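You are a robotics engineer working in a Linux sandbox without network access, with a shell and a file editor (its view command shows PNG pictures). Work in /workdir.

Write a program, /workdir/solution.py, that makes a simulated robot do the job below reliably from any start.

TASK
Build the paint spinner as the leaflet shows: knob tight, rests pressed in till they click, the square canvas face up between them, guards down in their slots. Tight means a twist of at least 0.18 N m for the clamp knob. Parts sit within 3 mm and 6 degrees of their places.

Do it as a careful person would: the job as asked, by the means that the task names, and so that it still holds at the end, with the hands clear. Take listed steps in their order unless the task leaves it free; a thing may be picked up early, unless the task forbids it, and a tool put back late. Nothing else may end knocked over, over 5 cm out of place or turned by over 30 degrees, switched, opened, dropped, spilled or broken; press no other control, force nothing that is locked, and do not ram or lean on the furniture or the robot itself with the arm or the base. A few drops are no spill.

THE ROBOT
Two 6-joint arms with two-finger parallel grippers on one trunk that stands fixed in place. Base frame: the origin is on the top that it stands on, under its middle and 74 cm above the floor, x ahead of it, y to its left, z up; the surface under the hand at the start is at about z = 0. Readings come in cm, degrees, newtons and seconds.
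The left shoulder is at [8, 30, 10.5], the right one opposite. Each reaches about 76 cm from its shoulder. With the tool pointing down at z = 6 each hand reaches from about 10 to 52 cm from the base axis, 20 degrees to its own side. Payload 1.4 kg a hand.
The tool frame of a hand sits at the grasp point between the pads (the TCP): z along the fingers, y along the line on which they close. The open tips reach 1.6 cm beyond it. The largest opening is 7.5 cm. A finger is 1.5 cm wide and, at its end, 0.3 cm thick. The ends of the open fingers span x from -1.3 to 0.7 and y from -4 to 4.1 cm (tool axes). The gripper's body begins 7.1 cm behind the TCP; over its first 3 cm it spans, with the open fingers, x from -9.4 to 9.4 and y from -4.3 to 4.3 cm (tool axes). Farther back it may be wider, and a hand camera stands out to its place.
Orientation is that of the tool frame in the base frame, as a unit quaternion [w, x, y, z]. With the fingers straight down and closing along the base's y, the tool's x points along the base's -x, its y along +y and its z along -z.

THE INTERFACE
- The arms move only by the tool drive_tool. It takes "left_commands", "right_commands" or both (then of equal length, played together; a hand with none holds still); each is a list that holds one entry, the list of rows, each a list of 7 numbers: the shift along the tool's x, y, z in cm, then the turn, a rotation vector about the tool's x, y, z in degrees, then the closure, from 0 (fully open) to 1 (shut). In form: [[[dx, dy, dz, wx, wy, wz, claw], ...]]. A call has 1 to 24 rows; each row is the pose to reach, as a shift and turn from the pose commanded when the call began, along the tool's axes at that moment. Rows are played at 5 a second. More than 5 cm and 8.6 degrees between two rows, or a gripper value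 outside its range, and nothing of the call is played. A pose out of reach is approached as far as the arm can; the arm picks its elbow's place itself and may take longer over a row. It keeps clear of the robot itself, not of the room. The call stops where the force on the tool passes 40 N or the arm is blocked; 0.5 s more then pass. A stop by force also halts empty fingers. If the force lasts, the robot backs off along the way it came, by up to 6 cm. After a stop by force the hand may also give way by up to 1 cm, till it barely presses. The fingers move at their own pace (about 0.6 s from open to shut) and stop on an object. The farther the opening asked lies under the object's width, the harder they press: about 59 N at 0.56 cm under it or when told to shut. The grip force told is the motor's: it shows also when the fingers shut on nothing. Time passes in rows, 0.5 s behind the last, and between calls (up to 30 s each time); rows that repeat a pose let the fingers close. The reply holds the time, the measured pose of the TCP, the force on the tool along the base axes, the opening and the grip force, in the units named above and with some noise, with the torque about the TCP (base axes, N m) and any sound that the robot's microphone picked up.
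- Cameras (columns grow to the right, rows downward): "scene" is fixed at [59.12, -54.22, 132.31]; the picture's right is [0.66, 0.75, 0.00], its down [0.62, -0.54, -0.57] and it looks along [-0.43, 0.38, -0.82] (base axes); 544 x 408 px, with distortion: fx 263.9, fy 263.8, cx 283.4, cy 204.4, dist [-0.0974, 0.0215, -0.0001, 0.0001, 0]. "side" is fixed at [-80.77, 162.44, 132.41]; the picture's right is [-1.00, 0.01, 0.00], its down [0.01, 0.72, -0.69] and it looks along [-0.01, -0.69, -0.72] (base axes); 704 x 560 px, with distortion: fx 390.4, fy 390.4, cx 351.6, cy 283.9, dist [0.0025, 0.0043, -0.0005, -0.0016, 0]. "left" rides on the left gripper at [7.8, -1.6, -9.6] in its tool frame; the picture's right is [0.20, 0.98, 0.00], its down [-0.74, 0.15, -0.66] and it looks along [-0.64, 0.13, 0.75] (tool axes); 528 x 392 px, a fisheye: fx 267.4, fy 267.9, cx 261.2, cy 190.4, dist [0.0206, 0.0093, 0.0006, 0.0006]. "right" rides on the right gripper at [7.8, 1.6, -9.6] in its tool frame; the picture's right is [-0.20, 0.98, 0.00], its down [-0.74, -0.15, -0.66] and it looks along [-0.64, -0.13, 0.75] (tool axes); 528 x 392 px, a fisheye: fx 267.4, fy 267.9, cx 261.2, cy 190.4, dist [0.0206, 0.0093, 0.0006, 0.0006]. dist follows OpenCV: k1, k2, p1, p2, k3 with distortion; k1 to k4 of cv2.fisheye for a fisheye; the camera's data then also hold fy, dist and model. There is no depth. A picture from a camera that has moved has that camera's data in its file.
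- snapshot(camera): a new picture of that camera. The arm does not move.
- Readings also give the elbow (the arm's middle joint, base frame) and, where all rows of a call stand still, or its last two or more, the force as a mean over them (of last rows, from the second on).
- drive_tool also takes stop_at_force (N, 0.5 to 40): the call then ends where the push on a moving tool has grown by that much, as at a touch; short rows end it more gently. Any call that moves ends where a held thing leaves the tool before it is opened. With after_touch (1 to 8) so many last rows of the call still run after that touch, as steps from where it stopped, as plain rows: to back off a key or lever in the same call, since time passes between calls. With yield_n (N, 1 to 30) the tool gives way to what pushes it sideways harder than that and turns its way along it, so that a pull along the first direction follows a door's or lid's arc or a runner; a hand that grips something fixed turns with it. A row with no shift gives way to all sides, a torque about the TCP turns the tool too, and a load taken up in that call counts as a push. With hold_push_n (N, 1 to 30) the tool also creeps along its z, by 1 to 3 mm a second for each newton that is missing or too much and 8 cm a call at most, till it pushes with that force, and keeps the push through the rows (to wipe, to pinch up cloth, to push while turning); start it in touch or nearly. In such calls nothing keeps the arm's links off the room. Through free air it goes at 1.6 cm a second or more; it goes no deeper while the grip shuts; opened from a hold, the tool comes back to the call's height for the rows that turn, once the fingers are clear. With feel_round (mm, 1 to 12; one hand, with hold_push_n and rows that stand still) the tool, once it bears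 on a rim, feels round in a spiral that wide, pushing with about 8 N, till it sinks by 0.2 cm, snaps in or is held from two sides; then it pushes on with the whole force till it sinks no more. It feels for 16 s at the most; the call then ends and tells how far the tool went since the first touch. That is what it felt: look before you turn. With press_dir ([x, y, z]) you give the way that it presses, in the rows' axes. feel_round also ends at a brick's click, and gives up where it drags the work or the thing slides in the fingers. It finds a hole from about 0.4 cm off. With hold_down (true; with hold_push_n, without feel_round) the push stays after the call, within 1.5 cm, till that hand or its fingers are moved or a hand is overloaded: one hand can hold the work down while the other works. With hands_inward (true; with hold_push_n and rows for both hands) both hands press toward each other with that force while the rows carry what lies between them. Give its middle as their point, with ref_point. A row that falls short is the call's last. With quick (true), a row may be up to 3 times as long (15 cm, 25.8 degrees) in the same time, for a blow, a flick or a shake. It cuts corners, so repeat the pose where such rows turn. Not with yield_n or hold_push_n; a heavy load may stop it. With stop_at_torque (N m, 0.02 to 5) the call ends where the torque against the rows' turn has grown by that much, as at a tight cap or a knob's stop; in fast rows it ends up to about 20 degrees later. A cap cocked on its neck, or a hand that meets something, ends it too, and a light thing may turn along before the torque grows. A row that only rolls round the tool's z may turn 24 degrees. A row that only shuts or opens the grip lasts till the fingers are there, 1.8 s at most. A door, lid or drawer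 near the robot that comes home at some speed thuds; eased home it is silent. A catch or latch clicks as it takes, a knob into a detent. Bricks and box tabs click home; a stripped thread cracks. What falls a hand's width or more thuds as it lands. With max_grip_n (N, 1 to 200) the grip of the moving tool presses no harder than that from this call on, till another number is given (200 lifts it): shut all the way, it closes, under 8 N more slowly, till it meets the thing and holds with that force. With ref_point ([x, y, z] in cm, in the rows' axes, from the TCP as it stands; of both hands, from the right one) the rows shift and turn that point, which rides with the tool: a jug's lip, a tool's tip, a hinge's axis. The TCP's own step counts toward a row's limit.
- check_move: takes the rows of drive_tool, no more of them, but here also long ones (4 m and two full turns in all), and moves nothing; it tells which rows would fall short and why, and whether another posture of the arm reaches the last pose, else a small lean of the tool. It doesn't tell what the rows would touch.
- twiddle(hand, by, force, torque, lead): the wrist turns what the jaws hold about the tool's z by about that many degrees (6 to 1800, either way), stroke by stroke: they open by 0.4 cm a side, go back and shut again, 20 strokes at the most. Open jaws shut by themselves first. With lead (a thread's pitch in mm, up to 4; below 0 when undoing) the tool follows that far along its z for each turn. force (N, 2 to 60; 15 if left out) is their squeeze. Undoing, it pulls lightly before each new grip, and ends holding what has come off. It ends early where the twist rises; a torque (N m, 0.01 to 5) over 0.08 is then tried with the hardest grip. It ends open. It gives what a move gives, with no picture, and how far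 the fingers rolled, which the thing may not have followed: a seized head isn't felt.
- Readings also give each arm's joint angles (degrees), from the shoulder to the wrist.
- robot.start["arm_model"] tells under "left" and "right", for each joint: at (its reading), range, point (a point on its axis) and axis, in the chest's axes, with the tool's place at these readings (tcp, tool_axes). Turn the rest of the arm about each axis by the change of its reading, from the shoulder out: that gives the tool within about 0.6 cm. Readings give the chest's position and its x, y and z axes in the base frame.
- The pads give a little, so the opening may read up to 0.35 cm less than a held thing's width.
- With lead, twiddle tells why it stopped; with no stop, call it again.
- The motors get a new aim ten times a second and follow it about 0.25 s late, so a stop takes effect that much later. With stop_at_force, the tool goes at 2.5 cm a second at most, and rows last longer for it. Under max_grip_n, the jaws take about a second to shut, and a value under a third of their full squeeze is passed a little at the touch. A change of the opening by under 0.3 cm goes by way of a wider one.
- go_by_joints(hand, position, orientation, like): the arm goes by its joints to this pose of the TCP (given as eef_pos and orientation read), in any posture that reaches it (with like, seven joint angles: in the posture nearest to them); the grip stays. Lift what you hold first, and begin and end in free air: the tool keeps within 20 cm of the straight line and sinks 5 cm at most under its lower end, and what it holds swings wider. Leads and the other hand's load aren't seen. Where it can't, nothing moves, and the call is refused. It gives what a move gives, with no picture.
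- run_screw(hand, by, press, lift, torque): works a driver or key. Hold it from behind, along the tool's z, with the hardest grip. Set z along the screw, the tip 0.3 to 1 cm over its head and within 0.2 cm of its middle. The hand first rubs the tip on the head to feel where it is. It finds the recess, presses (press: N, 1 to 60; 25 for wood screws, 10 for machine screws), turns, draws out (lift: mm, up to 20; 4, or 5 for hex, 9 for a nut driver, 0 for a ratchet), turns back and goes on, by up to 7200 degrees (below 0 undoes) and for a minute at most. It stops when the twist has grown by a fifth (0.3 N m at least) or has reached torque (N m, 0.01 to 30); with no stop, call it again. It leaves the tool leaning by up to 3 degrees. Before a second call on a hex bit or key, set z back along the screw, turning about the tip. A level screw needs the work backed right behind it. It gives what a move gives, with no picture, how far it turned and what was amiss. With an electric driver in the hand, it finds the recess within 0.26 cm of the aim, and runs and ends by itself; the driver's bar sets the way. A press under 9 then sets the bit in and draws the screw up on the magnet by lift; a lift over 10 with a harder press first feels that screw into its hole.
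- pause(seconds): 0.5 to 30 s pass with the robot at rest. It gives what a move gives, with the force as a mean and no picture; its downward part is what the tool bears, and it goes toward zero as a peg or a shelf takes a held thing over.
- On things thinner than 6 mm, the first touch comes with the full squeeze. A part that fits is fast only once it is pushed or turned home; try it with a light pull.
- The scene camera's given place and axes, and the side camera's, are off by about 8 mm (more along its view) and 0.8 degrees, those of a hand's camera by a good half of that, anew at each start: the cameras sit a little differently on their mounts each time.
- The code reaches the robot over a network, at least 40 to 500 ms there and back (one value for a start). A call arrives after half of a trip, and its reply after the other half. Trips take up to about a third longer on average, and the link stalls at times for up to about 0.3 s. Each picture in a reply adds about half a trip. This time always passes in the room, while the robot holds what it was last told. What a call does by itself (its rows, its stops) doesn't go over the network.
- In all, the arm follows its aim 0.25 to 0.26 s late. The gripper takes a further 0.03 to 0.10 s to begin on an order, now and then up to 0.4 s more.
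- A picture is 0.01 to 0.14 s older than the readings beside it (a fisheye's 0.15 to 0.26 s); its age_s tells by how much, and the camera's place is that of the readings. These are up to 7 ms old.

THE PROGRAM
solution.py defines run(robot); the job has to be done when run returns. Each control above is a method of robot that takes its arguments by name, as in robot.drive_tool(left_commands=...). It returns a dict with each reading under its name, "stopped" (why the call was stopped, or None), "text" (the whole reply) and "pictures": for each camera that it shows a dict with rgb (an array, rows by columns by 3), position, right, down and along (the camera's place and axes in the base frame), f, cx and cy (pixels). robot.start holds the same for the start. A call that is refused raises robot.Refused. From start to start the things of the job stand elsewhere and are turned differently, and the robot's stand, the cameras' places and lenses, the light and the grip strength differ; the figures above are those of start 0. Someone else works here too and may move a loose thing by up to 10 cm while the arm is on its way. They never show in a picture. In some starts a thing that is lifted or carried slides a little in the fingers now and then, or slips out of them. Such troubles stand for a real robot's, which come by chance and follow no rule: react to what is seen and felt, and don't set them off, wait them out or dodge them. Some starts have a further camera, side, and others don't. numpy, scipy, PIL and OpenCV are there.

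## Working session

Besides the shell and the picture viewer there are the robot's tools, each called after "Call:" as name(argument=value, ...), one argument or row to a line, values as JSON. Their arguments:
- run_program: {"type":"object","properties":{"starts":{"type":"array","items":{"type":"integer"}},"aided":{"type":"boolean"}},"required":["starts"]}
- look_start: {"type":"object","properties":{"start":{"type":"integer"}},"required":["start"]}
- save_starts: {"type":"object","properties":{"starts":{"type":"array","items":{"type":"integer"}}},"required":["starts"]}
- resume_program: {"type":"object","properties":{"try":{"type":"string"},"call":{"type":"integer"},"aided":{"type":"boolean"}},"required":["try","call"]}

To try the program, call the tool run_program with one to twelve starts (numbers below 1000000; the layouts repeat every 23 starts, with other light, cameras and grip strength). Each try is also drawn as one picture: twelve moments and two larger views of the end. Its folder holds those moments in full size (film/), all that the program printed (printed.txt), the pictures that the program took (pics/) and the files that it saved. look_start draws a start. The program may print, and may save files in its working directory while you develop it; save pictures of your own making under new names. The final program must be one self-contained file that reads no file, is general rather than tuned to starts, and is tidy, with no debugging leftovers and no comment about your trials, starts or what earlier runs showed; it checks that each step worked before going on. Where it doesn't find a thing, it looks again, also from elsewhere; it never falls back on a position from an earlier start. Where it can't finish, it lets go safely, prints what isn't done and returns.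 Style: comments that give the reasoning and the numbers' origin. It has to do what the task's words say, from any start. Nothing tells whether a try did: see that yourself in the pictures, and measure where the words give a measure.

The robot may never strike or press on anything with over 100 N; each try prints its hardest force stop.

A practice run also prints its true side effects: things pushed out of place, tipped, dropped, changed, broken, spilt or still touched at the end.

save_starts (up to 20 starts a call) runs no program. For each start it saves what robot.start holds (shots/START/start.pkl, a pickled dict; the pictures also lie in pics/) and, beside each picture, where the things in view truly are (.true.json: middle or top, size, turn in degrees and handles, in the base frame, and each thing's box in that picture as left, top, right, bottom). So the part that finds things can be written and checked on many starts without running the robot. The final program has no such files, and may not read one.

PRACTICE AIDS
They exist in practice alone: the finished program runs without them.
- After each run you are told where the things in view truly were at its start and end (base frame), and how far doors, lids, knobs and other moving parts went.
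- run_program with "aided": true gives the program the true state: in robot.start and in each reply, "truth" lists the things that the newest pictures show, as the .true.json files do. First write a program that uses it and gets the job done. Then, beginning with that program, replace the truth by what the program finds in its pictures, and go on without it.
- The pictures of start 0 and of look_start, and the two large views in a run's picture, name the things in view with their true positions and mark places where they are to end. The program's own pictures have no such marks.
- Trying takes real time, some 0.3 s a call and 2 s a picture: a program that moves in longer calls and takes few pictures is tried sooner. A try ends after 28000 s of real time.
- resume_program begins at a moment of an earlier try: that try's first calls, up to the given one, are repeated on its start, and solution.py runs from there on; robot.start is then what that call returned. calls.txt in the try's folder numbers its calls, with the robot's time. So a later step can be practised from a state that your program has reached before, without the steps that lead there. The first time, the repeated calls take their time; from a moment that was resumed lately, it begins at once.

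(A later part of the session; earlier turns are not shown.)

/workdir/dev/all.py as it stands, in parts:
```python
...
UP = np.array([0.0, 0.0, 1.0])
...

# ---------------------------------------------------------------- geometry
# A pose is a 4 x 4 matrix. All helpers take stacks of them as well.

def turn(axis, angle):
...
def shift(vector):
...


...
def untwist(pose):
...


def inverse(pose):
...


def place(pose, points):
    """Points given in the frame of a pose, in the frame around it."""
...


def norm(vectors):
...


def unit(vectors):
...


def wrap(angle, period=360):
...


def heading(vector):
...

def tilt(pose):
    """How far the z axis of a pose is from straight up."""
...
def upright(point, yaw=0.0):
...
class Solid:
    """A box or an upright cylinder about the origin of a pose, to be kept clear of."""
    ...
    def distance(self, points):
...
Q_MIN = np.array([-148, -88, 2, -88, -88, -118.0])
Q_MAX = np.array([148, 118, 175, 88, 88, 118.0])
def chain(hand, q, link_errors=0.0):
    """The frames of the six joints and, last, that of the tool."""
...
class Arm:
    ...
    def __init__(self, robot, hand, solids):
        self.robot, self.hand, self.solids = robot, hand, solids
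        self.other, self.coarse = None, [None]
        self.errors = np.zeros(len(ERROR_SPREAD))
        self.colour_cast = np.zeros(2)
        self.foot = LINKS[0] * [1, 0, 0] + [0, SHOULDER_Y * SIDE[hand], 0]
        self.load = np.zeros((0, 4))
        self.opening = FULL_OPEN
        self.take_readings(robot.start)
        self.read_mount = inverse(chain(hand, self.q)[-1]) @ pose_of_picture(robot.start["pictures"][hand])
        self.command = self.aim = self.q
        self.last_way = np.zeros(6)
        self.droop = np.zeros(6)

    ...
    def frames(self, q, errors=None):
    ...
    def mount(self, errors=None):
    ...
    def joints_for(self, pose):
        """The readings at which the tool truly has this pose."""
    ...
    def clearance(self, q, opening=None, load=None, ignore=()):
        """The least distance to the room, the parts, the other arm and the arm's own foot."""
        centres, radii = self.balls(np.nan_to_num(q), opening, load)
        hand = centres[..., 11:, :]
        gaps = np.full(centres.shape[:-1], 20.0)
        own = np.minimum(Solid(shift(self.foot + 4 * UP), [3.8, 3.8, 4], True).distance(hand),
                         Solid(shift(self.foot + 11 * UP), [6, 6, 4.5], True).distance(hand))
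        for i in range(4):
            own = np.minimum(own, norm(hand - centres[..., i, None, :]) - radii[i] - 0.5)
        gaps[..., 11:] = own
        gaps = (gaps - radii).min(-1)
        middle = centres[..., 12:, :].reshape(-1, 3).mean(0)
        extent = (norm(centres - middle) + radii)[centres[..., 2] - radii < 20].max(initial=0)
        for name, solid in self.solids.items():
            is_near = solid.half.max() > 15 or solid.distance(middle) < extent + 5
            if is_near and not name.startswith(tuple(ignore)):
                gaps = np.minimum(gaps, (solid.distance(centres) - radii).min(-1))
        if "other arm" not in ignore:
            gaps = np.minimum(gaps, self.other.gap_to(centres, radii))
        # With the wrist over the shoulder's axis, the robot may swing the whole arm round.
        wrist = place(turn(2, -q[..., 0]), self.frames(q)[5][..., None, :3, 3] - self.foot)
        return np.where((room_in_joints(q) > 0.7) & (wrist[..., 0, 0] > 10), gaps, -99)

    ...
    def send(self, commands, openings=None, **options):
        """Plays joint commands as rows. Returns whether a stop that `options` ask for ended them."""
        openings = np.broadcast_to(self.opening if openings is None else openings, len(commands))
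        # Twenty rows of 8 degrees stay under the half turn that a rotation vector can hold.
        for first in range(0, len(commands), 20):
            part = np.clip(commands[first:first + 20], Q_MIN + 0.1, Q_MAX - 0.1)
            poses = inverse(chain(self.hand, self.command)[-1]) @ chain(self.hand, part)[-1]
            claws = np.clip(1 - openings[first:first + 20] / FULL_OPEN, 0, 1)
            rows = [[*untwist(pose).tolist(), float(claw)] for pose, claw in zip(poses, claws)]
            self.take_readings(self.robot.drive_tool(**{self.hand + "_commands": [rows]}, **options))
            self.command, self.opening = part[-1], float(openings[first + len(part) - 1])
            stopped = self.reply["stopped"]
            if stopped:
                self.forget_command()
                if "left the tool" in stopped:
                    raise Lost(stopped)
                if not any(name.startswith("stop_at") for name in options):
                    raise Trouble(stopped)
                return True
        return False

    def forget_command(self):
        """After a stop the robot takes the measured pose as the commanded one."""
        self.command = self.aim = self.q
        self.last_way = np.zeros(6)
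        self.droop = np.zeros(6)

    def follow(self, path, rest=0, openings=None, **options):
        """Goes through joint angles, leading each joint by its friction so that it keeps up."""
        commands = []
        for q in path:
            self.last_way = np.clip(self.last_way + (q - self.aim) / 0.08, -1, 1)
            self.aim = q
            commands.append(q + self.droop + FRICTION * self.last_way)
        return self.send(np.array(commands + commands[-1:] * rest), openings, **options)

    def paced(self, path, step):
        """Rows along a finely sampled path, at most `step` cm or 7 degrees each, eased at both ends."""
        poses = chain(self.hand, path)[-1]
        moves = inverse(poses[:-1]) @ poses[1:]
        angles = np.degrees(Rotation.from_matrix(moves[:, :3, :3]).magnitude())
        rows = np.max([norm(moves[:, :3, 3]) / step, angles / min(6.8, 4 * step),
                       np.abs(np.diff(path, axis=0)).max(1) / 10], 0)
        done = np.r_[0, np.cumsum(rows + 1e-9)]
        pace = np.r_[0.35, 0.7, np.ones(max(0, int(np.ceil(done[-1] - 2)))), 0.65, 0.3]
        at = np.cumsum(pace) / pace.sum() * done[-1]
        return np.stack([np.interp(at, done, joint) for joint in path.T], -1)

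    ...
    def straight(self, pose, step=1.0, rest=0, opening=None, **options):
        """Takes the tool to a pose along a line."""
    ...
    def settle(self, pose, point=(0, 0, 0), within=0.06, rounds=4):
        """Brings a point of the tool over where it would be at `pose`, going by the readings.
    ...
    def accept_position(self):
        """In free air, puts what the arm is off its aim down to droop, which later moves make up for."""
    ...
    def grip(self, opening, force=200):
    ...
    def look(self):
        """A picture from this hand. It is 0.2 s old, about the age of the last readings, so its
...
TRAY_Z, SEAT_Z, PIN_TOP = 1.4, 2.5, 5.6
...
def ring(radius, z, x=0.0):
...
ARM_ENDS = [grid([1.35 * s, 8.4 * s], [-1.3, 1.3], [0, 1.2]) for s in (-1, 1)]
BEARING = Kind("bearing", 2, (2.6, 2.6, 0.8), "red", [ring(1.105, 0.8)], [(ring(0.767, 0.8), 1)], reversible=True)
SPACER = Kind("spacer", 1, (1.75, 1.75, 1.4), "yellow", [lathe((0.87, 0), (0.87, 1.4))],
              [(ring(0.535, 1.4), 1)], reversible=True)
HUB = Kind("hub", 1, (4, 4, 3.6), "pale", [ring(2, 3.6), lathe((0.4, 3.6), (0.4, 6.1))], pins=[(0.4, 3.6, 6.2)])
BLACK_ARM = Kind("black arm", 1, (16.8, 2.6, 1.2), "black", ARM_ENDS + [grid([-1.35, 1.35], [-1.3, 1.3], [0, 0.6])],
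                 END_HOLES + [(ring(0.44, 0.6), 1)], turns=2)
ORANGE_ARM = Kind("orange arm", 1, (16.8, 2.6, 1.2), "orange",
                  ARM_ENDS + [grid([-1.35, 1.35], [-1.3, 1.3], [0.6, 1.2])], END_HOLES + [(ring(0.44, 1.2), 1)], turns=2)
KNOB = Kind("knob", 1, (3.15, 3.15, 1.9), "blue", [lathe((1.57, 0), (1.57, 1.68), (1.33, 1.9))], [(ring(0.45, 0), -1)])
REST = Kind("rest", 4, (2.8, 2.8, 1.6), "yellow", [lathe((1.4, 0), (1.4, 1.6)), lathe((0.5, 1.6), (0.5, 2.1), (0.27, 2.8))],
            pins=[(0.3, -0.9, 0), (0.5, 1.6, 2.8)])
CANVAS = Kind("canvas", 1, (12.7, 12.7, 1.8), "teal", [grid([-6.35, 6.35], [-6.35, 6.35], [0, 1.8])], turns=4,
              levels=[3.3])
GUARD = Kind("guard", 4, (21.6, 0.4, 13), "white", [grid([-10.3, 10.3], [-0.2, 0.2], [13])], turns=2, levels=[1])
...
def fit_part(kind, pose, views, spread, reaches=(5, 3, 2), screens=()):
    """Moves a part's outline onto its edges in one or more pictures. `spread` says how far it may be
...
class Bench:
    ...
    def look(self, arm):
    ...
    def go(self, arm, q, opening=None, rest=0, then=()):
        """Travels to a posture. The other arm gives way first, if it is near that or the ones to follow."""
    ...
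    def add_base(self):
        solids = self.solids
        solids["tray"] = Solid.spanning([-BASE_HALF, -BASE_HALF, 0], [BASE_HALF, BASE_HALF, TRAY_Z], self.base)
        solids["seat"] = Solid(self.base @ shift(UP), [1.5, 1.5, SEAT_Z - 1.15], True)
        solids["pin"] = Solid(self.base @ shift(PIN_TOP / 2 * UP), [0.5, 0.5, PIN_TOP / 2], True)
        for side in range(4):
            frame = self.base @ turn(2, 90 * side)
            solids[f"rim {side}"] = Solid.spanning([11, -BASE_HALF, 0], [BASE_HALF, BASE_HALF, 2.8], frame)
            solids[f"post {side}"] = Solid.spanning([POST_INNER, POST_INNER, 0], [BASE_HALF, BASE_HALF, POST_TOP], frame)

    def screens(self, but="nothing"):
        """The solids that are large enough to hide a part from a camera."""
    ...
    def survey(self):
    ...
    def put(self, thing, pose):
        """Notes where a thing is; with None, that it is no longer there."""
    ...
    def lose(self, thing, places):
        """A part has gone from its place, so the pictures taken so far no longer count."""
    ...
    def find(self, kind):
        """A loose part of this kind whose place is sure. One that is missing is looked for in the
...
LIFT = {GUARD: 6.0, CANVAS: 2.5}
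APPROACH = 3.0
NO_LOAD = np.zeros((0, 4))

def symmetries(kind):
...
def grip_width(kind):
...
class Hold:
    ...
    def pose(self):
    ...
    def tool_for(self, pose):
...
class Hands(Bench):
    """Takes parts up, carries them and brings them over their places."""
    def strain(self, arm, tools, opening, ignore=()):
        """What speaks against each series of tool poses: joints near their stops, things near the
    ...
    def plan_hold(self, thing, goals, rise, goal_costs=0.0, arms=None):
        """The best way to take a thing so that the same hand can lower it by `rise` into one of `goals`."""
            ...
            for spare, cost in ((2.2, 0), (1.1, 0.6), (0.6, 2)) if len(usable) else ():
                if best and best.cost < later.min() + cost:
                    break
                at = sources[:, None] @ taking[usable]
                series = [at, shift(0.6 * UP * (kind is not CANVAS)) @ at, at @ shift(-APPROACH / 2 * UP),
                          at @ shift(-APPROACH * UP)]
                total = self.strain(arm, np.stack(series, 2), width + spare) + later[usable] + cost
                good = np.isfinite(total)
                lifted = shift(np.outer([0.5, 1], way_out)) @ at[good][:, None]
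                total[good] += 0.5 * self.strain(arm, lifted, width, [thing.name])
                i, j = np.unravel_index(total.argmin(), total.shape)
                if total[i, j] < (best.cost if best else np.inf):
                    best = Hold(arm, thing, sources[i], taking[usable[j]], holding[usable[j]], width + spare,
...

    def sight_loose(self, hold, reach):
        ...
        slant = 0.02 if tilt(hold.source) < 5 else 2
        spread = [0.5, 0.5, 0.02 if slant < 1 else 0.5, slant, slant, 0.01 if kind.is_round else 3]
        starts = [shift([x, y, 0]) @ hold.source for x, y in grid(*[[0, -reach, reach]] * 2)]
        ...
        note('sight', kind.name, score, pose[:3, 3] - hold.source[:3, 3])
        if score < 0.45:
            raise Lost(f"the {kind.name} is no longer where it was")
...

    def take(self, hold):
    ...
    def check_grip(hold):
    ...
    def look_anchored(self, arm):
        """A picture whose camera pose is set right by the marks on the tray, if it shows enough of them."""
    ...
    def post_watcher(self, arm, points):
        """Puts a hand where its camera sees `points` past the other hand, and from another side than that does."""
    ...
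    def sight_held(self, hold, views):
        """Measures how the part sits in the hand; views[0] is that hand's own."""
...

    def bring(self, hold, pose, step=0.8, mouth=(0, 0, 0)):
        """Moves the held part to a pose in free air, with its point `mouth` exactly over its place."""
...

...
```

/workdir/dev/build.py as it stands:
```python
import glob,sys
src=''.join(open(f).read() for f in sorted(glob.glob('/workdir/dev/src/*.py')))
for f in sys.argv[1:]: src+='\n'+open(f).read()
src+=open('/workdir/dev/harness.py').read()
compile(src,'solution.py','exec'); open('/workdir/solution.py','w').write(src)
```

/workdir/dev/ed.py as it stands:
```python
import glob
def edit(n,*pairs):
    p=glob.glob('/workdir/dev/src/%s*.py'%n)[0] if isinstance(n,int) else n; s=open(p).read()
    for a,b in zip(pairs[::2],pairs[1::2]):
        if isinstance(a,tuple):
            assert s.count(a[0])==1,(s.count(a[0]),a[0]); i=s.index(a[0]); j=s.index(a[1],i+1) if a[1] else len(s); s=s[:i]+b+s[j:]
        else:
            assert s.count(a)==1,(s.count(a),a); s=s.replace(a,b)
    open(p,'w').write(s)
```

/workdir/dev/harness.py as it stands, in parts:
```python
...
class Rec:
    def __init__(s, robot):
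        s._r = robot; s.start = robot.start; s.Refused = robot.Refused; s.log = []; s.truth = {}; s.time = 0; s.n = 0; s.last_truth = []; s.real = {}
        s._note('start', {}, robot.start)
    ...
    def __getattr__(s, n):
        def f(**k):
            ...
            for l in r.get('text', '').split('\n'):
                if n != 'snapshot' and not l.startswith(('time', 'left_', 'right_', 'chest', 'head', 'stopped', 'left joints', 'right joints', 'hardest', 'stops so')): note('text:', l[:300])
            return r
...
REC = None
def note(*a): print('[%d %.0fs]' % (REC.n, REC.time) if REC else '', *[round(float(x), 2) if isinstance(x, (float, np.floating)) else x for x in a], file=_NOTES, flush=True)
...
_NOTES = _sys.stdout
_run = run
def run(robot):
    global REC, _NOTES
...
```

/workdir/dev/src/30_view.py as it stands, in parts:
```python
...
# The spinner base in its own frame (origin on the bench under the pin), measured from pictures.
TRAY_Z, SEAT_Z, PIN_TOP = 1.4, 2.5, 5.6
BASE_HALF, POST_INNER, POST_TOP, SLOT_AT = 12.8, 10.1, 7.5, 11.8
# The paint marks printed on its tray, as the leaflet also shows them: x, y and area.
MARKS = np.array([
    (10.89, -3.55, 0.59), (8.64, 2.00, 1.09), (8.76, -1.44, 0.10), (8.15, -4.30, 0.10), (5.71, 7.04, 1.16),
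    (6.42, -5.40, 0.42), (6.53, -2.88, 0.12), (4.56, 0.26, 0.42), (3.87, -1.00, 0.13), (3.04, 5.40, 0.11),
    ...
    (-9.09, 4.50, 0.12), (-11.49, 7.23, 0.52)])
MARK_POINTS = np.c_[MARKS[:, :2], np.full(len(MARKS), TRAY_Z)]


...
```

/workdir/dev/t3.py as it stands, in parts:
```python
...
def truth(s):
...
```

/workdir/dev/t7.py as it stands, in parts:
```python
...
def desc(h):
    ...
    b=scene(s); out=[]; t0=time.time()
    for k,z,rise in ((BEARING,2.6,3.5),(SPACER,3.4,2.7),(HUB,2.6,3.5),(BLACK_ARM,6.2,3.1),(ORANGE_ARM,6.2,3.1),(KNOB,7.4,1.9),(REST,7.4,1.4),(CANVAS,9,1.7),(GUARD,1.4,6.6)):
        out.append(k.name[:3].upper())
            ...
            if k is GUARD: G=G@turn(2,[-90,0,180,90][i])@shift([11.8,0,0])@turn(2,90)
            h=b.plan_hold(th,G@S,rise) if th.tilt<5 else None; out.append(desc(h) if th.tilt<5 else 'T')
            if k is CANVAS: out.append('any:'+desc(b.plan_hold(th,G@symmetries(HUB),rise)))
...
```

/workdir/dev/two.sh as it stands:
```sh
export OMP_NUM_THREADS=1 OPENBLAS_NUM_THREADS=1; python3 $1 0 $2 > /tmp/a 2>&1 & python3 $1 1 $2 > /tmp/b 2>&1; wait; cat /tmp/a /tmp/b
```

```bash
cd /workdir
cat > /tmp/e.py <<'E'
import sys; sys.path.insert(0,'/workdir/dev')
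from ed import edit
import re,numpy as np,textwrap
s=open('/workdir/dev/src/30_view.py').read()
M=np.array(eval(s[s.index('MARKS = np.array(')+17:s.index(')\nMARK_POINTS')]))-[.02,.03,0]
txt=textwrap.fill(' '.join('(%.2f,_%.2f,_%.2f),'%tuple(m) for m in M)[:-1],112,initial_indent='    ',subsequent_indent='    ').replace('_',' ')
edit(30,('MARKS = np.array(','MARK_POINTS = '),'MARKS = np.array([\n'+txt+'])\n','1.4, 2.5, 5.6','1.3, 2.5, 5.5')
edit(40,'ring(1.105, 0.8)','ring(1.08, 0.8)','ring(0.767, 0.8)','ring(0.762, 0.8)','ring(0.535, 1.4)','ring(0.545, 1.4)')
edit(20,
("        hand = centres[..., 11:, :]\n","        middle = centres"),
'''        f = self.frames(np.nan_to_num(q))
        # The robot refuses to come within 2 cm of its own foot, shoulder and upper arm. The boxes are
        # fitted to the answers of check_move, by which the large balls are 1 cm too large.
        own = [Solid(shift(self.foot), [1.65, 9.1, 4.3]), Solid(f[0] @ shift([-1.5, 0, -2.5]), [3.9, 2.2, 6.5]),
               Solid(f[1] @ shift(13 * UP), [2.4, 1.5, 15])]
        gaps = np.min([box.distance(centres[..., 11:, :]) for box in own], 0) - (radii - (radii > 1.4))[11:]
        gaps = gaps.min(-1) - self.own_margin
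''',
"        self.other, self.coarse = None, [None]\n","        self.other, self.coarse, self.own_margin = None, [None], 2.3\n",
"self.frames(q)[5][..., None, :3, 3] - self.foot","f[5][..., None, :3, 3] - self.foot",
("        openings = np.broadcast_to(self.opening if","        # Twenty rows"),
'''        openings = np.broadcast_to(self.opening if openings is None else openings, len(commands))
        path = np.vstack([self.command, np.clip(commands, Q_MIN + 0.1, Q_MAX - 0.1)])
        counts = np.ceil(self.rows_needed(path, 4.7, 8.2) + 1e-9).astype(int)
        commands = np.vstack([np.linspace(a, b, count + 1)[1:] for a, b, count in zip(path, path[1:], counts)])
        openings = np.repeat(openings, counts)
''',
"            part = np.clip(commands[first:first + 20], Q_MIN + 0.1, Q_MAX - 0.1)\n","            part = commands[first:first + 20]\n",
'''                return True
        return False
''','''                return True
            if "out of reach" in self.reply["text"]:
                # The robot's command is now somewhere short of a row. After a stop it is the measured
                # pose again, and the joints' friction trips the lightest stop on a small step back.
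                self.forget_command()
                if options.get("stop_at_force") != 0.5:
                    self.send(np.linspace(self.q, self.q + 2 * unit(path[0] - self.q), 4)[1:], stop_at_force=0.5)
                raise OutOfReach(f"the {self.hand} arm falls short of a pose")
        return False

    def rows_needed(self, path, step, angle):
        """For each leg of a path, how many rows of `step` cm and `angle` degrees it is long."""
        poses = chain(self.hand, path)[-1]
        moves = inverse(poses[:-1]) @ poses[1:]
        angles = np.degrees(Rotation.from_matrix(moves[:, :3, :3]).magnitude())
        return np.maximum(norm(moves[:, :3, 3]) / step, angles / angle)
''',
('''        poses = chain(self.hand, path)[-1]
        moves = inverse(poses[:-1]) @ poses[1:]
        angles = np.degrees(Rotation.from_matrix(moves[:, :3, :3]).magnitude())
        rows =''',"        done = "),
"        rows = np.maximum(self.rows_needed(path, step, min(6.8, 4 * step)), np.abs(np.diff(path, axis=0)).max(1) / 10)\n")
edit(10,'''

# ---------------------------------------------------------------- geometry''','''

class OutOfReach(Trouble):
    """The robot would not go all the way to a pose."""


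# ---------------------------------------------------------------- geometry''')
edit(50,"[BASE_HALF, BASE_HALF, 2.8], frame","[BASE_HALF, BASE_HALF, 2.7], frame")
edit(60,'''lifted = shift(np.outer([0.5, 1], way_out)) @ at[good][:, None]
                total[good] += 0.5 * self.strain(arm, lifted, width, [thing.name])''','''lifted = shift(np.outer([0, 0.2, 0.6, 1], way_out)) @ at[good][:, None]
                total[good] += 0.5 * self.strain(arm, lifted, width - 0.3, [thing.name])''')
edit('/workdir/dev/t7.py',"(BEARING,2.6,3.5),(SPACER,3.4,2.7),(HUB,2.6,3.5),(BLACK_ARM,6.2,3.1),(ORANGE_ARM,6.2,3.1),(KNOB,7.4,1.9),(REST,7.4,1.4),(CANVAS,9,1.7),(GUARD,1.4,6.6)","(BEARING,2.5,3.5),(SPACER,3.3,2.7),(HUB,2.5,3.5),(BLACK_ARM,6.1,3.1),(ORANGE_ARM,6.1,3.1),(KNOB,7.3,1.9),(REST,7.3,1.4)",
"h=b.plan_hold(th,G@S,rise) if th.tilt<5 else None; out.append(desc(h) if th.tilt<5 else 'T')",
'''h=None
            for m in (2.3,1.7,1.1) if th.tilt<5 else ():
                b.right.own_margin=b.left.own_margin=m; h=b.plan_hold(th,G@S,rise)
                if h: break
            out.append((desc(h)+('' if m==2.3 else '!%.1f'%m)) if th.tilt<5 else 'T')''')
E
python3 /tmp/e.py && time sh dev/two.sh dev/t7.py
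```

```text
0 [ 39. -19.] BEA l36/4.8 SPA r6/0.0 HUB r6/0.0 BLA r6/0.2 ORA r6/0.1 KNO r6/0.0 RES r12/0.1 r6/0.0 r6/0.0 r6/0.0 7
2 [ 36. -28.] BEA r-23/2.2 r-17/2.6 SPA HUB r18/0.4 BLA r0/1.7 ORA r6/0.1 KNO T RES r6/0.0 r6/0.0 r6/0.0 r6/0.0 6
4 [ 40. -10.] BEA r6/0.0 r6/0.1 SPA r6/0.1 HUB r6/0.1 BLA NONE!1.1 ORA r12/0.3 KNO r6/0.0 RES r12/0.1 r12/0.1 r6/0.0 6
6 [40. -4.] BEA r6/0.1 SPA HUB r6/0.0 BLA r24/0.7 ORA l24/2.5 KNO r12/0.1 RES r18/0.3 r18/0.4 r6/0.0 r6/0.0 5
8 [ 40. -10.] BEA r6/0.0 T SPA r6/0.0 HUB r6/0.0 BLA r12/0.1 ORA r12/0.3 KNO r6/0.0 RES r12/0.1 r12/0.1 r6/0.0 5
10 [40.  1.] BEA r12/0.2 r12/0.1 SPA r12/0.4 HUB r12/0.1 BLA r18/0.3 ORA l18/1.3 KNO r12/0.3 RES r24/0.7 r24/0.7 r6/0.0 6
12 [40.  0.] BEA r-11/1.5 T SPA r12/0.1 HUB r12/0.1 BLA l36/5.7 ORA l24/2.1 KNO r12/0.1 RES r24/0.8 r24/0.8 r6/0.0 5
14 [ 39. -28.] BEA r6/0.0 r6/0.0 SPA r6/0.0 HUB r24/0.7 BLA r6/0.1 ORA r30/1.5 KNO r6/0.0 RES r6/0.0 r6/0.0 r6/0.0 6
16 [ 40. -29.] BEA r-17/1.8 r6/0.0 SPA r6/0.1 HUB r-5/0.5 BLA r6/1.6 ORA r18/0.5 KNO r6/0.0 RES r6/0.0 r6/0.0 r6/0.0 6
18 [ 40. -14.] BEA r6/0.0 SPA r6/0.0 HUB r6/0.0 BLA r6/0.0 ORA r6/0.2 KNO r0/0.4 RES r12/0.1 r6/0.0 r6/0.0 r6/0.0 7
20 [39. -9.] BEA r6/0.1 r6/0.0 SPA r6/0.0 HUB r6/0.0 BLA r12/0.2 ORA r12/0.3 KNO r6/0.0 RES r12/0.1 r12/0.1 r6/0.0 6
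22 [38. -9.] BEA r6/0.0 r6/0.1 SPA r6/0.0 HUB r6/0.0 BLA r12/0.2 ORA r6/0.3 KNO r0/0.6 RES r12/0.1 r12/0.1 r6/0.0 6
1 [ 34. -14.] BEA r-11/1.1 r6/0.0 SPA T HUB r0/0.3 BLA r6/0.0 ORA r6/0.2 KNO r6/0.0 RES r6/0.0 r6/0.0 r6/0.0 6
3 [38. -6.] BEA r6/0.0 T SPA r18/0.8 HUB r-17/1.4 BLA r12/0.1 ORA r24/1.0 KNO r6/0.1 RES r12/0.1 r12/0.1 r6/0.0 6
5 [38.  0.] BEA r6/0.0 r6/0.0 SPA r6/0.1 HUB r12/0.1 BLA r30/3.2 ORA l18/1.8 KNO r12/0.2 RES r18/0.4 r18/0.3 r6/0.0 6
7 [ 40. -20.] BEA r6/0.0 SPA r6/0.0 HUB r6/0.1 BLA r6/0.0 ORA r6/0.1 KNO r6/0.0 RES r12/0.1 r6/0.0 r6/0.0 5
9 [39.  1.] BEA r18/0.3 r12/0.1 SPA r12/0.1 HUB r12/0.1 BLA r18/1.0 ORA l30/2.3 KNO T RES r24/0.8 r24/0.7 r6/0.0 5
11 [ 38. -28.] BEA r6/0.1 r-5/0.4 SPA r6/0.0 HUB r24/0.7 BLA r6/0.1 ORA r6/0.2 KNO r6/0.1 RES r6/0.0 r6/0.0 r6/0.0 6
13 [ 40. -19.] BEA SPA T HUB r6/0.0 BLA r6/0.1 ORA r6/0.2 KNO r6/0.0 RES r12/0.1 r6/0.0 r6/0.0 r6/0.0 5
15 [40. -9.] BEA r6/0.0 r-5/0.4 SPA r6/0.0 HUB r6/0.0 BLA r12/0.1 ORA r12/0.3 KNO r6/0.0 RES r12/0.1 r12/0.1 r6/0.0 6
17 [40. -9.] BEA r12/0.1 r6/0.2 SPA r6/0.0 HUB r6/0.0 BLA r12/0.3 ORA r12/0.3 KNO r6/0.0 RES r12/0.1 r12/0.1 r6/0.0 6
19 [ 37. -13.] BEA r30/1.5 r0/0.4 SPA r6/0.0 HUB l42/4.0 BLA r6/0.1 ORA r6/0.2 KNO r6/0.0 RES r12/0.1 r6/0.0 r6/0.0 7
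21 [ 40. -19.] BEA r6/0.0 r6/0.0 SPA r6/0.0 HUB r0/0.4 BLA NONE!1.1 ORA r6/0.1 KNO r6/0.0 RES r12/0.1 r6/0.0 r6/0.0 7
real	1m11.648s
user	2m2.472s
sys	0m12.336s
```

```bash
cd /workdir && cat > /tmp/e.py <<'E'
import sys; sys.path.insert(0,'/workdir/dev')
from ed import edit
edit('/workdir/dev/harness.py','_run = run\n','''class _P(_pk.Pickler):
    def persistent_id(s, o):
        if isinstance(o, Rec): return 'REC'
        if isinstance(o, Kind): return [k for k, v in globals().items() if v is o][0]
        if isinstance(o, type) and globals().get(o.__name__) is o: return o.__name__
class _U(_pk.Unpickler):
    def persistent_load(s, n): return globals()[n]
def checkpoint(label, b, *more):
    note('CHECKPOINT', label)
    if hasattr(type(REC._r), 'is_replay'): return
    keep = b.views, b.sightings; b.views, b.sightings = [], {}
    _P(open('state%d.pkl' % REC.n, 'wb')).dump((REC.n, REC.truth, b, more)); b.views, b.sightings = keep
def restore(path):
    REC.n, REC.truth, b, more = _U(open('/workdir/runs/%s/state%d.pkl' % path, 'rb')).load(); REC.n0 = REC.n
    return (b, *more)
TN={'bearing':'ball bearing','spacer':'brass spacer','hub':'spinner hub','black arm':'black spinner arm','orange arm':'orange spinner arm','knob':'clamp knob','rest':'canvas rest','canvas':'square canvas','guard':'splash guard'}
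def tell(*kinds):
    if 'spinner base' not in REC.truth: return ''
    tb=REC.truth['spinner base'][-1]; B=inverse(upright([*tb['centre'][:2],0],tb['yaw']+90)); out=''
    for kind in kinds:
      for t in REC.last_truth:
        p=place(B,np.array(t['centre']))
        if t['name']==TN[kind.name] and norm(p[:2])<15: out+=' | %s %.1f,%.1f z%s y%d t%d'%(kind.name[:3],*p[:2],t['foot_top_z'][0],wrap(t['yaw']-tb['yaw']-90),t['tilt'])
    return out
def rel(b,P): return '(%.2f %.2f %.2f t%.1f y%.1f)'%(*untwist(inverse(b.base)@P)[:3],tilt(P),heading((inverse(b.base)@P)[:3,0]))
def sense(arm): return 'F%d,%d,%d M%.2f w%.2f'%(*arm.force.round(0),arm.reply[arm.hand+'_wrist_torque'][2],arm.width)
_run = run
''',"s.n = 0;","s.n = s.n0 = 0;","'right joints', ","'right joints', ")
edit(60,"0.02 if slant < 1 else 0.5, slant","0.15 if slant < 1 else 0.5, slant","score < 0.45","score < 0.28",
("    def bring(self",None),'''    def hover(self, hold, height):
        """The pose at which the part's mouth is `height` short of its pin. The way in is the line of sight of
        the hand's camera: what that misjudges is distance, and so the part just arrives sooner or later."""
        sight = place(hold.tool_for(hold.goal) @ hold.arm.mount(), [0, 0, 0]) - place(hold.goal, hold.kind.middle)
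        slant = sight / max(sight[2], norm(sight[:2])) * [1, 1, 0] + UP
        return shift(DEPTH[hold.kind] * UP + height * slant) @ hold.goal

    def bring(self, hold, height):
        arm, mouth = hold.arm, place(hold.in_tool, MOUTH.get(hold.kind, 0) * UP)
        arm.straight(hold.tool_for(self.hover(hold, height)), 0.7, 3)
        height += np.clip(hold.pose[2, 3] - self.hover(hold, height)[2, 3], -0.2, 0.3)
        arm.settle(hold.tool_for(self.hover(hold, height)), mouth)

    def slide(self, hold, pose, step=0.3, **options):
        """Shifts the part, without a turn, till its mouth is where it would be at `pose`."""
        arm, mouth = hold.arm, MOUTH.get(hold.kind, 0) * UP
        tool = arm.tool(arm.aim)
        return arm.straight(shift(place(pose, mouth) - place(tool @ hold.in_tool, mouth)) @ tool, step, 2, **options)

    def carry(self, hold):
        """Carries the part to 2 cm short of its place and has both cameras look at it there."""
        arm = hold.arm
        self.go(arm, arm.joints_for(hold.tool_for(self.hover(hold, 3))), None, 2, [arm.joints_for(hold.tool_for(hold.goal))])
        self.check_grip(hold)
        arm.accept_position()
        self.bring(hold, 1.8)
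        self.post_watcher(arm.other, place(hold.pose, hold.kind.pieces[0][::len(hold.kind.pieces[0]) // 14 + 1]))
''','APPROACH = 3.0\n','''# How far it goes on from where its mouth meets the pin (or its peg the hole), and where that mouth is.
DEPTH = {BEARING: 3.0, SPACER: 2.2, HUB: 3.0, BLACK_ARM: 2.6, ORANGE_ARM: 2.0, KNOB: 1.4, REST: 0.9, CANVAS: 1.2, GUARD: 6.2}
MOUTH = {ORANGE_ARM: 0.6, REST: -0.9}
APPROACH = 3.0
''')
E
python3 /tmp/e.py; cat > dev/x/e8.py <<'E'
def run(robot):
    b=Hands(robot); b.survey(); top=SEAT_Z; cross=None
    for kind,z,rise in ((BEARING,2.5,3),(SPACER,3.3,2.2),(BEARING,4.7,.8),(HUB,2.5,3),(BLACK_ARM,None,2.6),(ORANGE_ARM,None,2.0),(KNOB,None,1.4)):
        z=z or top+1.2*(kind in (KNOB,REST)); DEPTH[kind]=rise
        goals=b.base@shift(z*UP)@symmetries(HUB); gc=0
        if kind is BLACK_ARM: gc=(wrap(heading(goals[:,:3,0])-heading(b.base[:3,3]-b.right.foot)-45,90)/15)**2
        if kind is ORANGE_ARM: goals=upright(goals[0,:3,3],cross+90)@symmetries(kind)
        checkpoint(kind.name,b,top,cross)
        for att in range(4):
            th=b.find(kind); h=b.plan_hold(th,goals,rise+1,gc); arm=h.arm; note('==',th.name,arm.hand,h.cost,h.taking[:3,2],h.opening)
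            try:
                b.take(h); b.carry(h); break
            except Lost as e:
                note('LOST',str(e)[:60]); arm.load=NO_LOAD; b.lose(th,[th.middle,arm.tool()[:3,3]]); arm.straight(shift(6*UP)@arm.tool(),1,0)
        for ht in (.7,.4):
            V=[b.look_anchored(arm),b.look_anchored(arm.other)]; b.sight_held(h,V); note('seen',rel(b,h.pose),tell(kind))
            b.bring(h,ht)
        checkpoint('hover '+kind.name,b,top,cross,h)
        b.slide(h,b.hover(h,-.3)); note('in',rel(b,h.pose),sense(arm),tell(kind))
        for d in ([rise-.7,0,-.5] if kind is not KNOB else [rise-.7]):
            b.slide(h,shift(d*UP)@h.goal); note('down to',z+d,rel(b,h.pose),sense(arm),tell(kind)); arm.look()
        if kind is KNOB: return checkpoint('on stud',b,top,cross,h)
        b.slide(h,shift((h.pose[2,3]-z+.1)*UP)@h.goal); note('eased',rel(b,h.pose),sense(arm))
        P=h.pose; arm.grip(grip_width(kind)+1.4); arm.load=NO_LOAD; arm.straight(shift((rise+2)*UP)@arm.tool(arm.aim),.8,3); arm.accept_position()
        V=[b.look_anchored(arm),b.look_anchored(arm.other)]; P,s=fit_part(kind,P,V,[.3,.3,.5,2,2,5],(8,5,3,2),b.screens(kind.name)+[arm]); note('set',s,rel(b,P),tell(kind))
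        th.is_built_in=True; b.put(th,P)
        if kind is HUB: top=[t for t in REC.last_truth if t['name']==TN['hub']][0]['foot_top_z'][0]+3.6
        if kind is BLACK_ARM: cross=heading(P[:3,0])
E
python3 dev/build.py dev/x/e8.py
```

```text
(no output)
```

Call:
run_program(
  starts=[5,7,10,22,14],
  aided=true,
)

```text
start 5: the program ran to its end; ended at 603 s after 281 calls; force stops 0; side effects: none; picture: runs/014_start5/film.png
truly, at the start (base frame, cm): spinner base middle [38.4, 0.1, 3.8], turned -90.0 degrees; ball bearing middle [39.2, -38.2, 0.4], turned 53.0 degrees; ball bearing middle [31.5, -19.5, 1.6], turned 34.0 degrees; brass spacer middle [18.8, 9.6, 0.7], turned 170.0 degrees; spinner hub middle [14.9, -14.1, 3.1], turned -91.0 degrees; black spinner arm middle [14.0, 24.8, 0.6], turned -86.0 degrees; orange spinner arm middle [14.1, -3.5, 0.6], turned 32.0 degrees; square canvas middle [44.4, -21.5, 4.2], turned -85.0 degrees; splash guard middle [44.0, 32.8, 7.5], turned -1.0 degrees; splash guard middle [44.0, 28.8, 7.5], turned -1.0 degrees; splash guard middle [43.9, 24.8, 7.5], turned -1.0 degrees; splash guard middle [43.8, 20.8, 7.5], turned -1.0 degrees; clamp knob middle [37.5, -31.6, 2.2], turned -76.0 degrees; canvas rest middle [23.1, -24.0, 2.2], turned 90.0 degrees; canvas rest middle [28.9, -24.0, 2.2], turned 90.0 degrees; canvas rest middle [23.1, -29.8, 2.2], turned 90.0 degrees
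truly, at the end (base frame, cm): spinner base middle [38.4, 0.1, 3.8], turned -90.0 degrees; spinner hub middle [38.5, 0.3, 6.0], turned -94.0 degrees; black spinner arm middle [14.0, 24.8, 0.6], turned -86.0 degrees; orange spinner arm middle [14.1, -3.5, 0.6], turned 32.0 degrees; square canvas middle [44.4, -21.5, 4.2], turned -85.0 degrees; splash guard middle [44.0, 32.8, 7.5], turned -1.0 degrees; splash guard middle [44.0, 28.8, 7.5], turned -1.0 degrees; splash guard middle [43.9, 24.8, 7.5], turned -1.0 degrees; splash guard middle [43.8, 20.8, 7.5], turned -1.0 degrees; canvas rest middle [23.1, -24.0, 2.2], turned 90.0 degrees; canvas rest middle [28.9, -24.0, 2.2], turned 90.0 degrees; paint spinner leaflet middle [65.2, -4.6, 13.3], turned -90.0 degrees; spinner parts board middle [29.3, -23.7, 0.6], turned -90.0 degrees; guard stand middle [43.9, 26.8, 2.0], turned -91.0 degrees; long divider middle [34.3, 41.5, 0.5], turned 0.0 degrees; short frame rail middle [29.8, 47.1, 0.6], turned 0.0 degrees
<run_path>.OutOfReach: the left arm falls short of a pose

start 7: the program ran to its end; ended at 659 s after 325 calls; force stops 0; side effects: spin knob is still touched; picture: runs/014_start7/film.png
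truly, at the start (base frame, cm): spinner base middle [39.6, -20.1, 3.8], turned -87.0 degrees; ball bearing middle [20.0, -15.6, 0.4], turned 5.0 degrees; brass spacer middle [28.2, -41.2, 1.9], turned -172.0 degrees; spinner hub middle [12.5, -42.0, 3.1], turned 99.0 degrees; black spinner arm middle [22.2, 7.3, 0.6], turned 62.0 degrees; orange spinner arm middle [10.9, -12.7, 0.6], turned -118.0 degrees; square canvas middle [45.4, -48.7, 4.2], turned -103.0 degrees; splash guard middle [44.3, 14.6, 7.5], turned 1.0 degrees; splash guard middle [44.4, 10.6, 7.5], turned 1.0 degrees; splash guard middle [44.5, 6.6, 7.5], turned 1.0 degrees; splash guard middle [44.5, 2.6, 7.5], turned 1.0 degrees; clamp knob middle [33.6, -53.8, 2.2], turned 79.0 degrees; canvas rest middle [22.7, -45.8, 2.2], turned 79.0 degrees; canvas rest middle [21.6, -51.5, 2.2], turned 79.0 degrees; canvas rest middle [27.3, -52.6, 2.2], turned 79.0 degrees; short divider middle [41.5, 28.8, 0.5], turned -90.0 degrees
truly, at the end (base frame, cm): spinner base middle [39.6, -20.1, 3.8], turned -87.0 degrees; ball bearing middle [39.5, -20.0, 2.9], turned -28.0 degrees; spinner hub middle [39.5, -20.1, 6.0], turned 131.0 degrees; black spinner arm middle [39.5, -20.1, 7.1], turned -28.0 degrees; orange spinner arm middle [39.5, -20.1, 7.1], turned -118.0 degrees; square canvas middle [45.4, -48.7, 4.2], turned -103.0 degrees; splash guard middle [44.3, 14.6, 7.5], turned 1.0 degrees; splash guard middle [44.4, 10.6, 7.5], turned 1.0 degrees; splash guard middle [44.5, 6.6, 7.5], turned 1.0 degrees; splash guard middle [44.5, 2.6, 7.5], turned 1.0 degrees; clamp knob middle [39.5, -20.0, 9.4], turned 129.0 degrees; canvas rest middle [22.7, -45.8, 2.2], turned 79.0 degrees; canvas rest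 middle [28.4, -46.9, 2.2], turned 79.0 degrees; canvas rest middle [21.6, -51.5, 2.2], turned 79.0 degrees; canvas rest middle [27.3, -52.6, 2.2], turned 79.0 degrees; guard stand middle [44.4, 8.6, 2.0], turned -89.0 degrees

start 10: the program ran to its end; ended at 798 s after 419 calls; force stops 0; side effects: spin knob is still touched; picture: runs/014_start10/film.png
truly, at the start (base frame, cm): spinner base middle [39.5, 1.0, 3.8], turned -90.0 degrees; ball bearing middle [20.1, -10.8, 0.4], turned -48.0 degrees; ball bearing middle [52.6, -31.6, 0.4], turned -8.0 degrees; brass spacer middle [21.0, 11.8, 0.7], turned -9.0 degrees; spinner hub middle [13.6, -16.4, 3.1], turned -81.0 degrees; black spinner arm middle [15.1, 12.2, 0.6], turned -82.0 degrees; orange spinner arm middle [21.9, 2.4, 0.6], turned -86.0 degrees; square canvas middle [47.1, -21.3, 4.2], turned -89.0 degrees; splash guard middle [42.0, 34.1, 7.5], turned 3.0 degrees; splash guard middle [42.2, 30.1, 7.5], turned 3.0 degrees; splash guard middle [42.4, 26.1, 7.5], turned 3.0 degrees; splash guard middle [42.6, 22.1, 7.5], turned 3.0 degrees; clamp knob middle [36.1, -30.5, 2.2], turned 102.0 degrees; canvas rest middle [23.0, -27.3, 2.2], turned 102.0 degrees; canvas rest middle [28.6, -26.1, 2.2], turned 102.0 degrees; canvas rest middle [24.1, -33.0, 2.2], turned 102.0 degrees
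truly, at the end (base frame, cm): spinner base middle [39.5, 1.0, 3.8], turned -90.0 degrees; spinner hub middle [40.1, 1.8, 5.7], turned -64.0 degrees; black spinner arm middle [40.4, 2.2, 6.7], turned 177.0 degrees; orange spinner arm middle [40.8, 3.1, 8.7], turned -83.0 degrees; square canvas middle [47.1, -21.3, 4.2], turned -89.0 degrees; splash guard middle [42.0, 34.1, 7.5], turned 3.0 degrees; splash guard middle [42.2, 30.1, 7.5], turned 3.0 degrees; splash guard middle [42.4, 26.1, 7.5], turned 3.0 degrees; splash guard middle [42.6, 22.1, 7.5], turned 3.0 degrees; clamp knob middle [39.9, 1.5, 10.2], turned 176.0 degrees; canvas rest middle [23.0, -27.3, 2.2], turned 102.0 degrees; canvas rest middle [28.6, -26.1, 2.2], turned 102.0 degrees; guard stand middle [42.3, 28.1, 2.0], turned -87.0 degrees; paint spinner leaflet middle [64.7, -4.0, 13.3], turned -90.0 degrees; canvas block middle [47.1, -21.3, 2.4], turned 91.0 degrees; spinner parts board middle [29.0, -25.7, 0.6], turned -78.0 degrees

start 22: the program ran to its end; ended at 669 s after 329 calls; force stops 0; side effects: spin knob is still touched; picture: runs/014_start22/film.png
truly, at the start (base frame, cm): spinner base middle [38.0, -8.7, 3.8], turned -90.0 degrees; ball bearing middle [27.0, -47.3, 0.4], turned 120.0 degrees; ball bearing middle [21.6, -6.3, 0.4], turned -18.0 degrees; brass spacer middle [14.1, -6.9, 0.7], turned 46.0 degrees; spinner hub middle [16.0, -17.3, 3.1], turned 114.0 degrees; black spinner arm middle [20.9, 6.0, 0.6], turned -94.0 degrees; orange spinner arm middle [11.8, 4.8, 0.6], turned -107.0 degrees; square canvas middle [40.8, -32.1, 4.2], turned -79.0 degrees; splash guard middle [40.7, 22.5, 7.5], turned -26.0 degrees; splash guard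 middle [38.9, 18.6, 7.5], turned -26.0 degrees; splash guard middle [37.2, 15.3, 7.5], turned -26.0 degrees; splash guard middle [35.4, 11.7, 7.5], turned -26.0 degrees; clamp knob middle [39.3, -40.7, 1.0], turned 110.0 degrees; canvas rest middle [18.9, -34.3, 2.2], turned 97.0 degrees; canvas rest middle [24.7, -33.6, 2.2], turned 97.0 degrees; canvas rest middle [19.6, -40.1, 2.2], turned 97.0 degrees
truly, at the end (base frame, cm): spinner base middle [41.2, -7.0, 3.8], turned -90.0 degrees; spinner hub middle [38.0, -9.0, 4.8], turned 137.0 degrees; black spinner arm middle [40.6, -6.4, 3.8], turned -87.0 degrees; orange spinner arm middle [38.5, -6.6, 5.2], turned 130.0 degrees; square canvas middle [40.8, -32.1, 4.2], turned -79.0 degrees; splash guard middle [40.7, 22.5, 7.5], turned -26.0 degrees; splash guard middle [38.9, 18.6, 7.5], turned -26.0 degrees; splash guard middle [37.2, 15.3, 7.5], turned -26.0 degrees; splash guard middle [35.6, 11.9, 7.5], turned -26.0 degrees; clamp knob middle [38.9, -8.6, 8.9], turned -25.0 degrees; canvas rest middle [18.9, -34.3, 2.2], turned 97.0 degrees; canvas rest middle [24.7, -33.6, 2.2], turned 97.0 degrees; canvas rest middle [19.6, -40.1, 2.2], turned 97.0 degrees; canvas rest middle [25.4, -39.4, 2.2], turned 97.0 degrees; guard stand middle [38.1, 17.1, 2.0], turned -116.0 degrees; canvas block middle [40.8, -32.1, 2.4], turned 101.0 degrees

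start 14: the program ran to its end; ended at 496 s after 211 calls; force stops 0; side effects: none; picture: runs/014_start14/film.png
truly, at the start (base frame, cm): spinner base middle [38.7, -27.9, 3.8], turned -91.0 degrees; ball bearing middle [35.8, -48.9, 1.6], turned 118.0 degrees; ball bearing middle [9.6, -48.6, 0.4], turned 86.0 degrees; brass spacer middle [15.1, -45.7, 0.7], turned -150.0 degrees; spinner hub middle [47.6, -63.7, 3.1], turned 0.0 degrees; black spinner arm middle [20.5, -20.3, 0.6], turned 90.0 degrees; orange spinner arm middle [9.7, -12.6, 0.6], turned 119.0 degrees; square canvas middle [46.1, -52.1, 4.2], turned -90.0 degrees; splash guard middle [41.5, 2.3, 7.5], turned -6.0 degrees; splash guard middle [41.1, -1.7, 7.5], turned -6.0 degrees; splash guard middle [40.6, -5.7, 7.5], turned -6.0 degrees; splash guard middle [40.2, -9.6, 7.5], turned -6.0 degrees; clamp knob middle [33.5, -63.2, 2.2], turned 90.0 degrees; canvas rest middle [21.3, -57.5, 2.2], turned 90.0 degrees; canvas rest middle [27.1, -57.5, 2.2], turned 90.0 degrees; canvas rest middle [21.3, -63.3, 2.2], turned 90.0 degrees
truly, at the end (base frame, cm): spinner base middle [38.7, -27.9, 3.8], turned -91.0 degrees; ball bearing middle [38.7, -27.9, 2.9], turned 135.0 degrees; ball bearing middle [38.7, -27.9, 5.1], turned 164.0 degrees; brass spacer middle [38.7, -28.0, 4.0], turned -71.0 degrees; spinner hub middle [48.0, -71.5, 3.1], turned 0.0 degrees; black spinner arm middle [20.5, -20.3, 0.6], turned 90.0 degrees; orange spinner arm middle [9.7, -12.6, 0.6], turned 119.0 degrees; square canvas middle [46.1, -52.1, 4.2], turned -91.0 degrees; splash guard middle [41.5, 2.3, 7.5], turned -6.0 degrees; splash guard middle [41.1, -1.7, 7.5], turned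 -6.0 degrees; splash guard middle [40.6, -5.7, 7.5], turned -6.0 degrees; splash guard middle [40.2, -9.6, 7.5], turned -6.0 degrees; clamp knob middle [33.5, -63.2, 2.2], turned 90.0 degrees; canvas rest middle [21.3, -57.5, 2.2], turned 90.0 degrees; canvas rest middle [27.1, -57.5, 2.2], turned 90.0 degrees; canvas rest middle [21.3, -63.3, 2.2], turned 90.0 degrees
<run_path>.Trouble: a straight move leaves the right arm's reach
```

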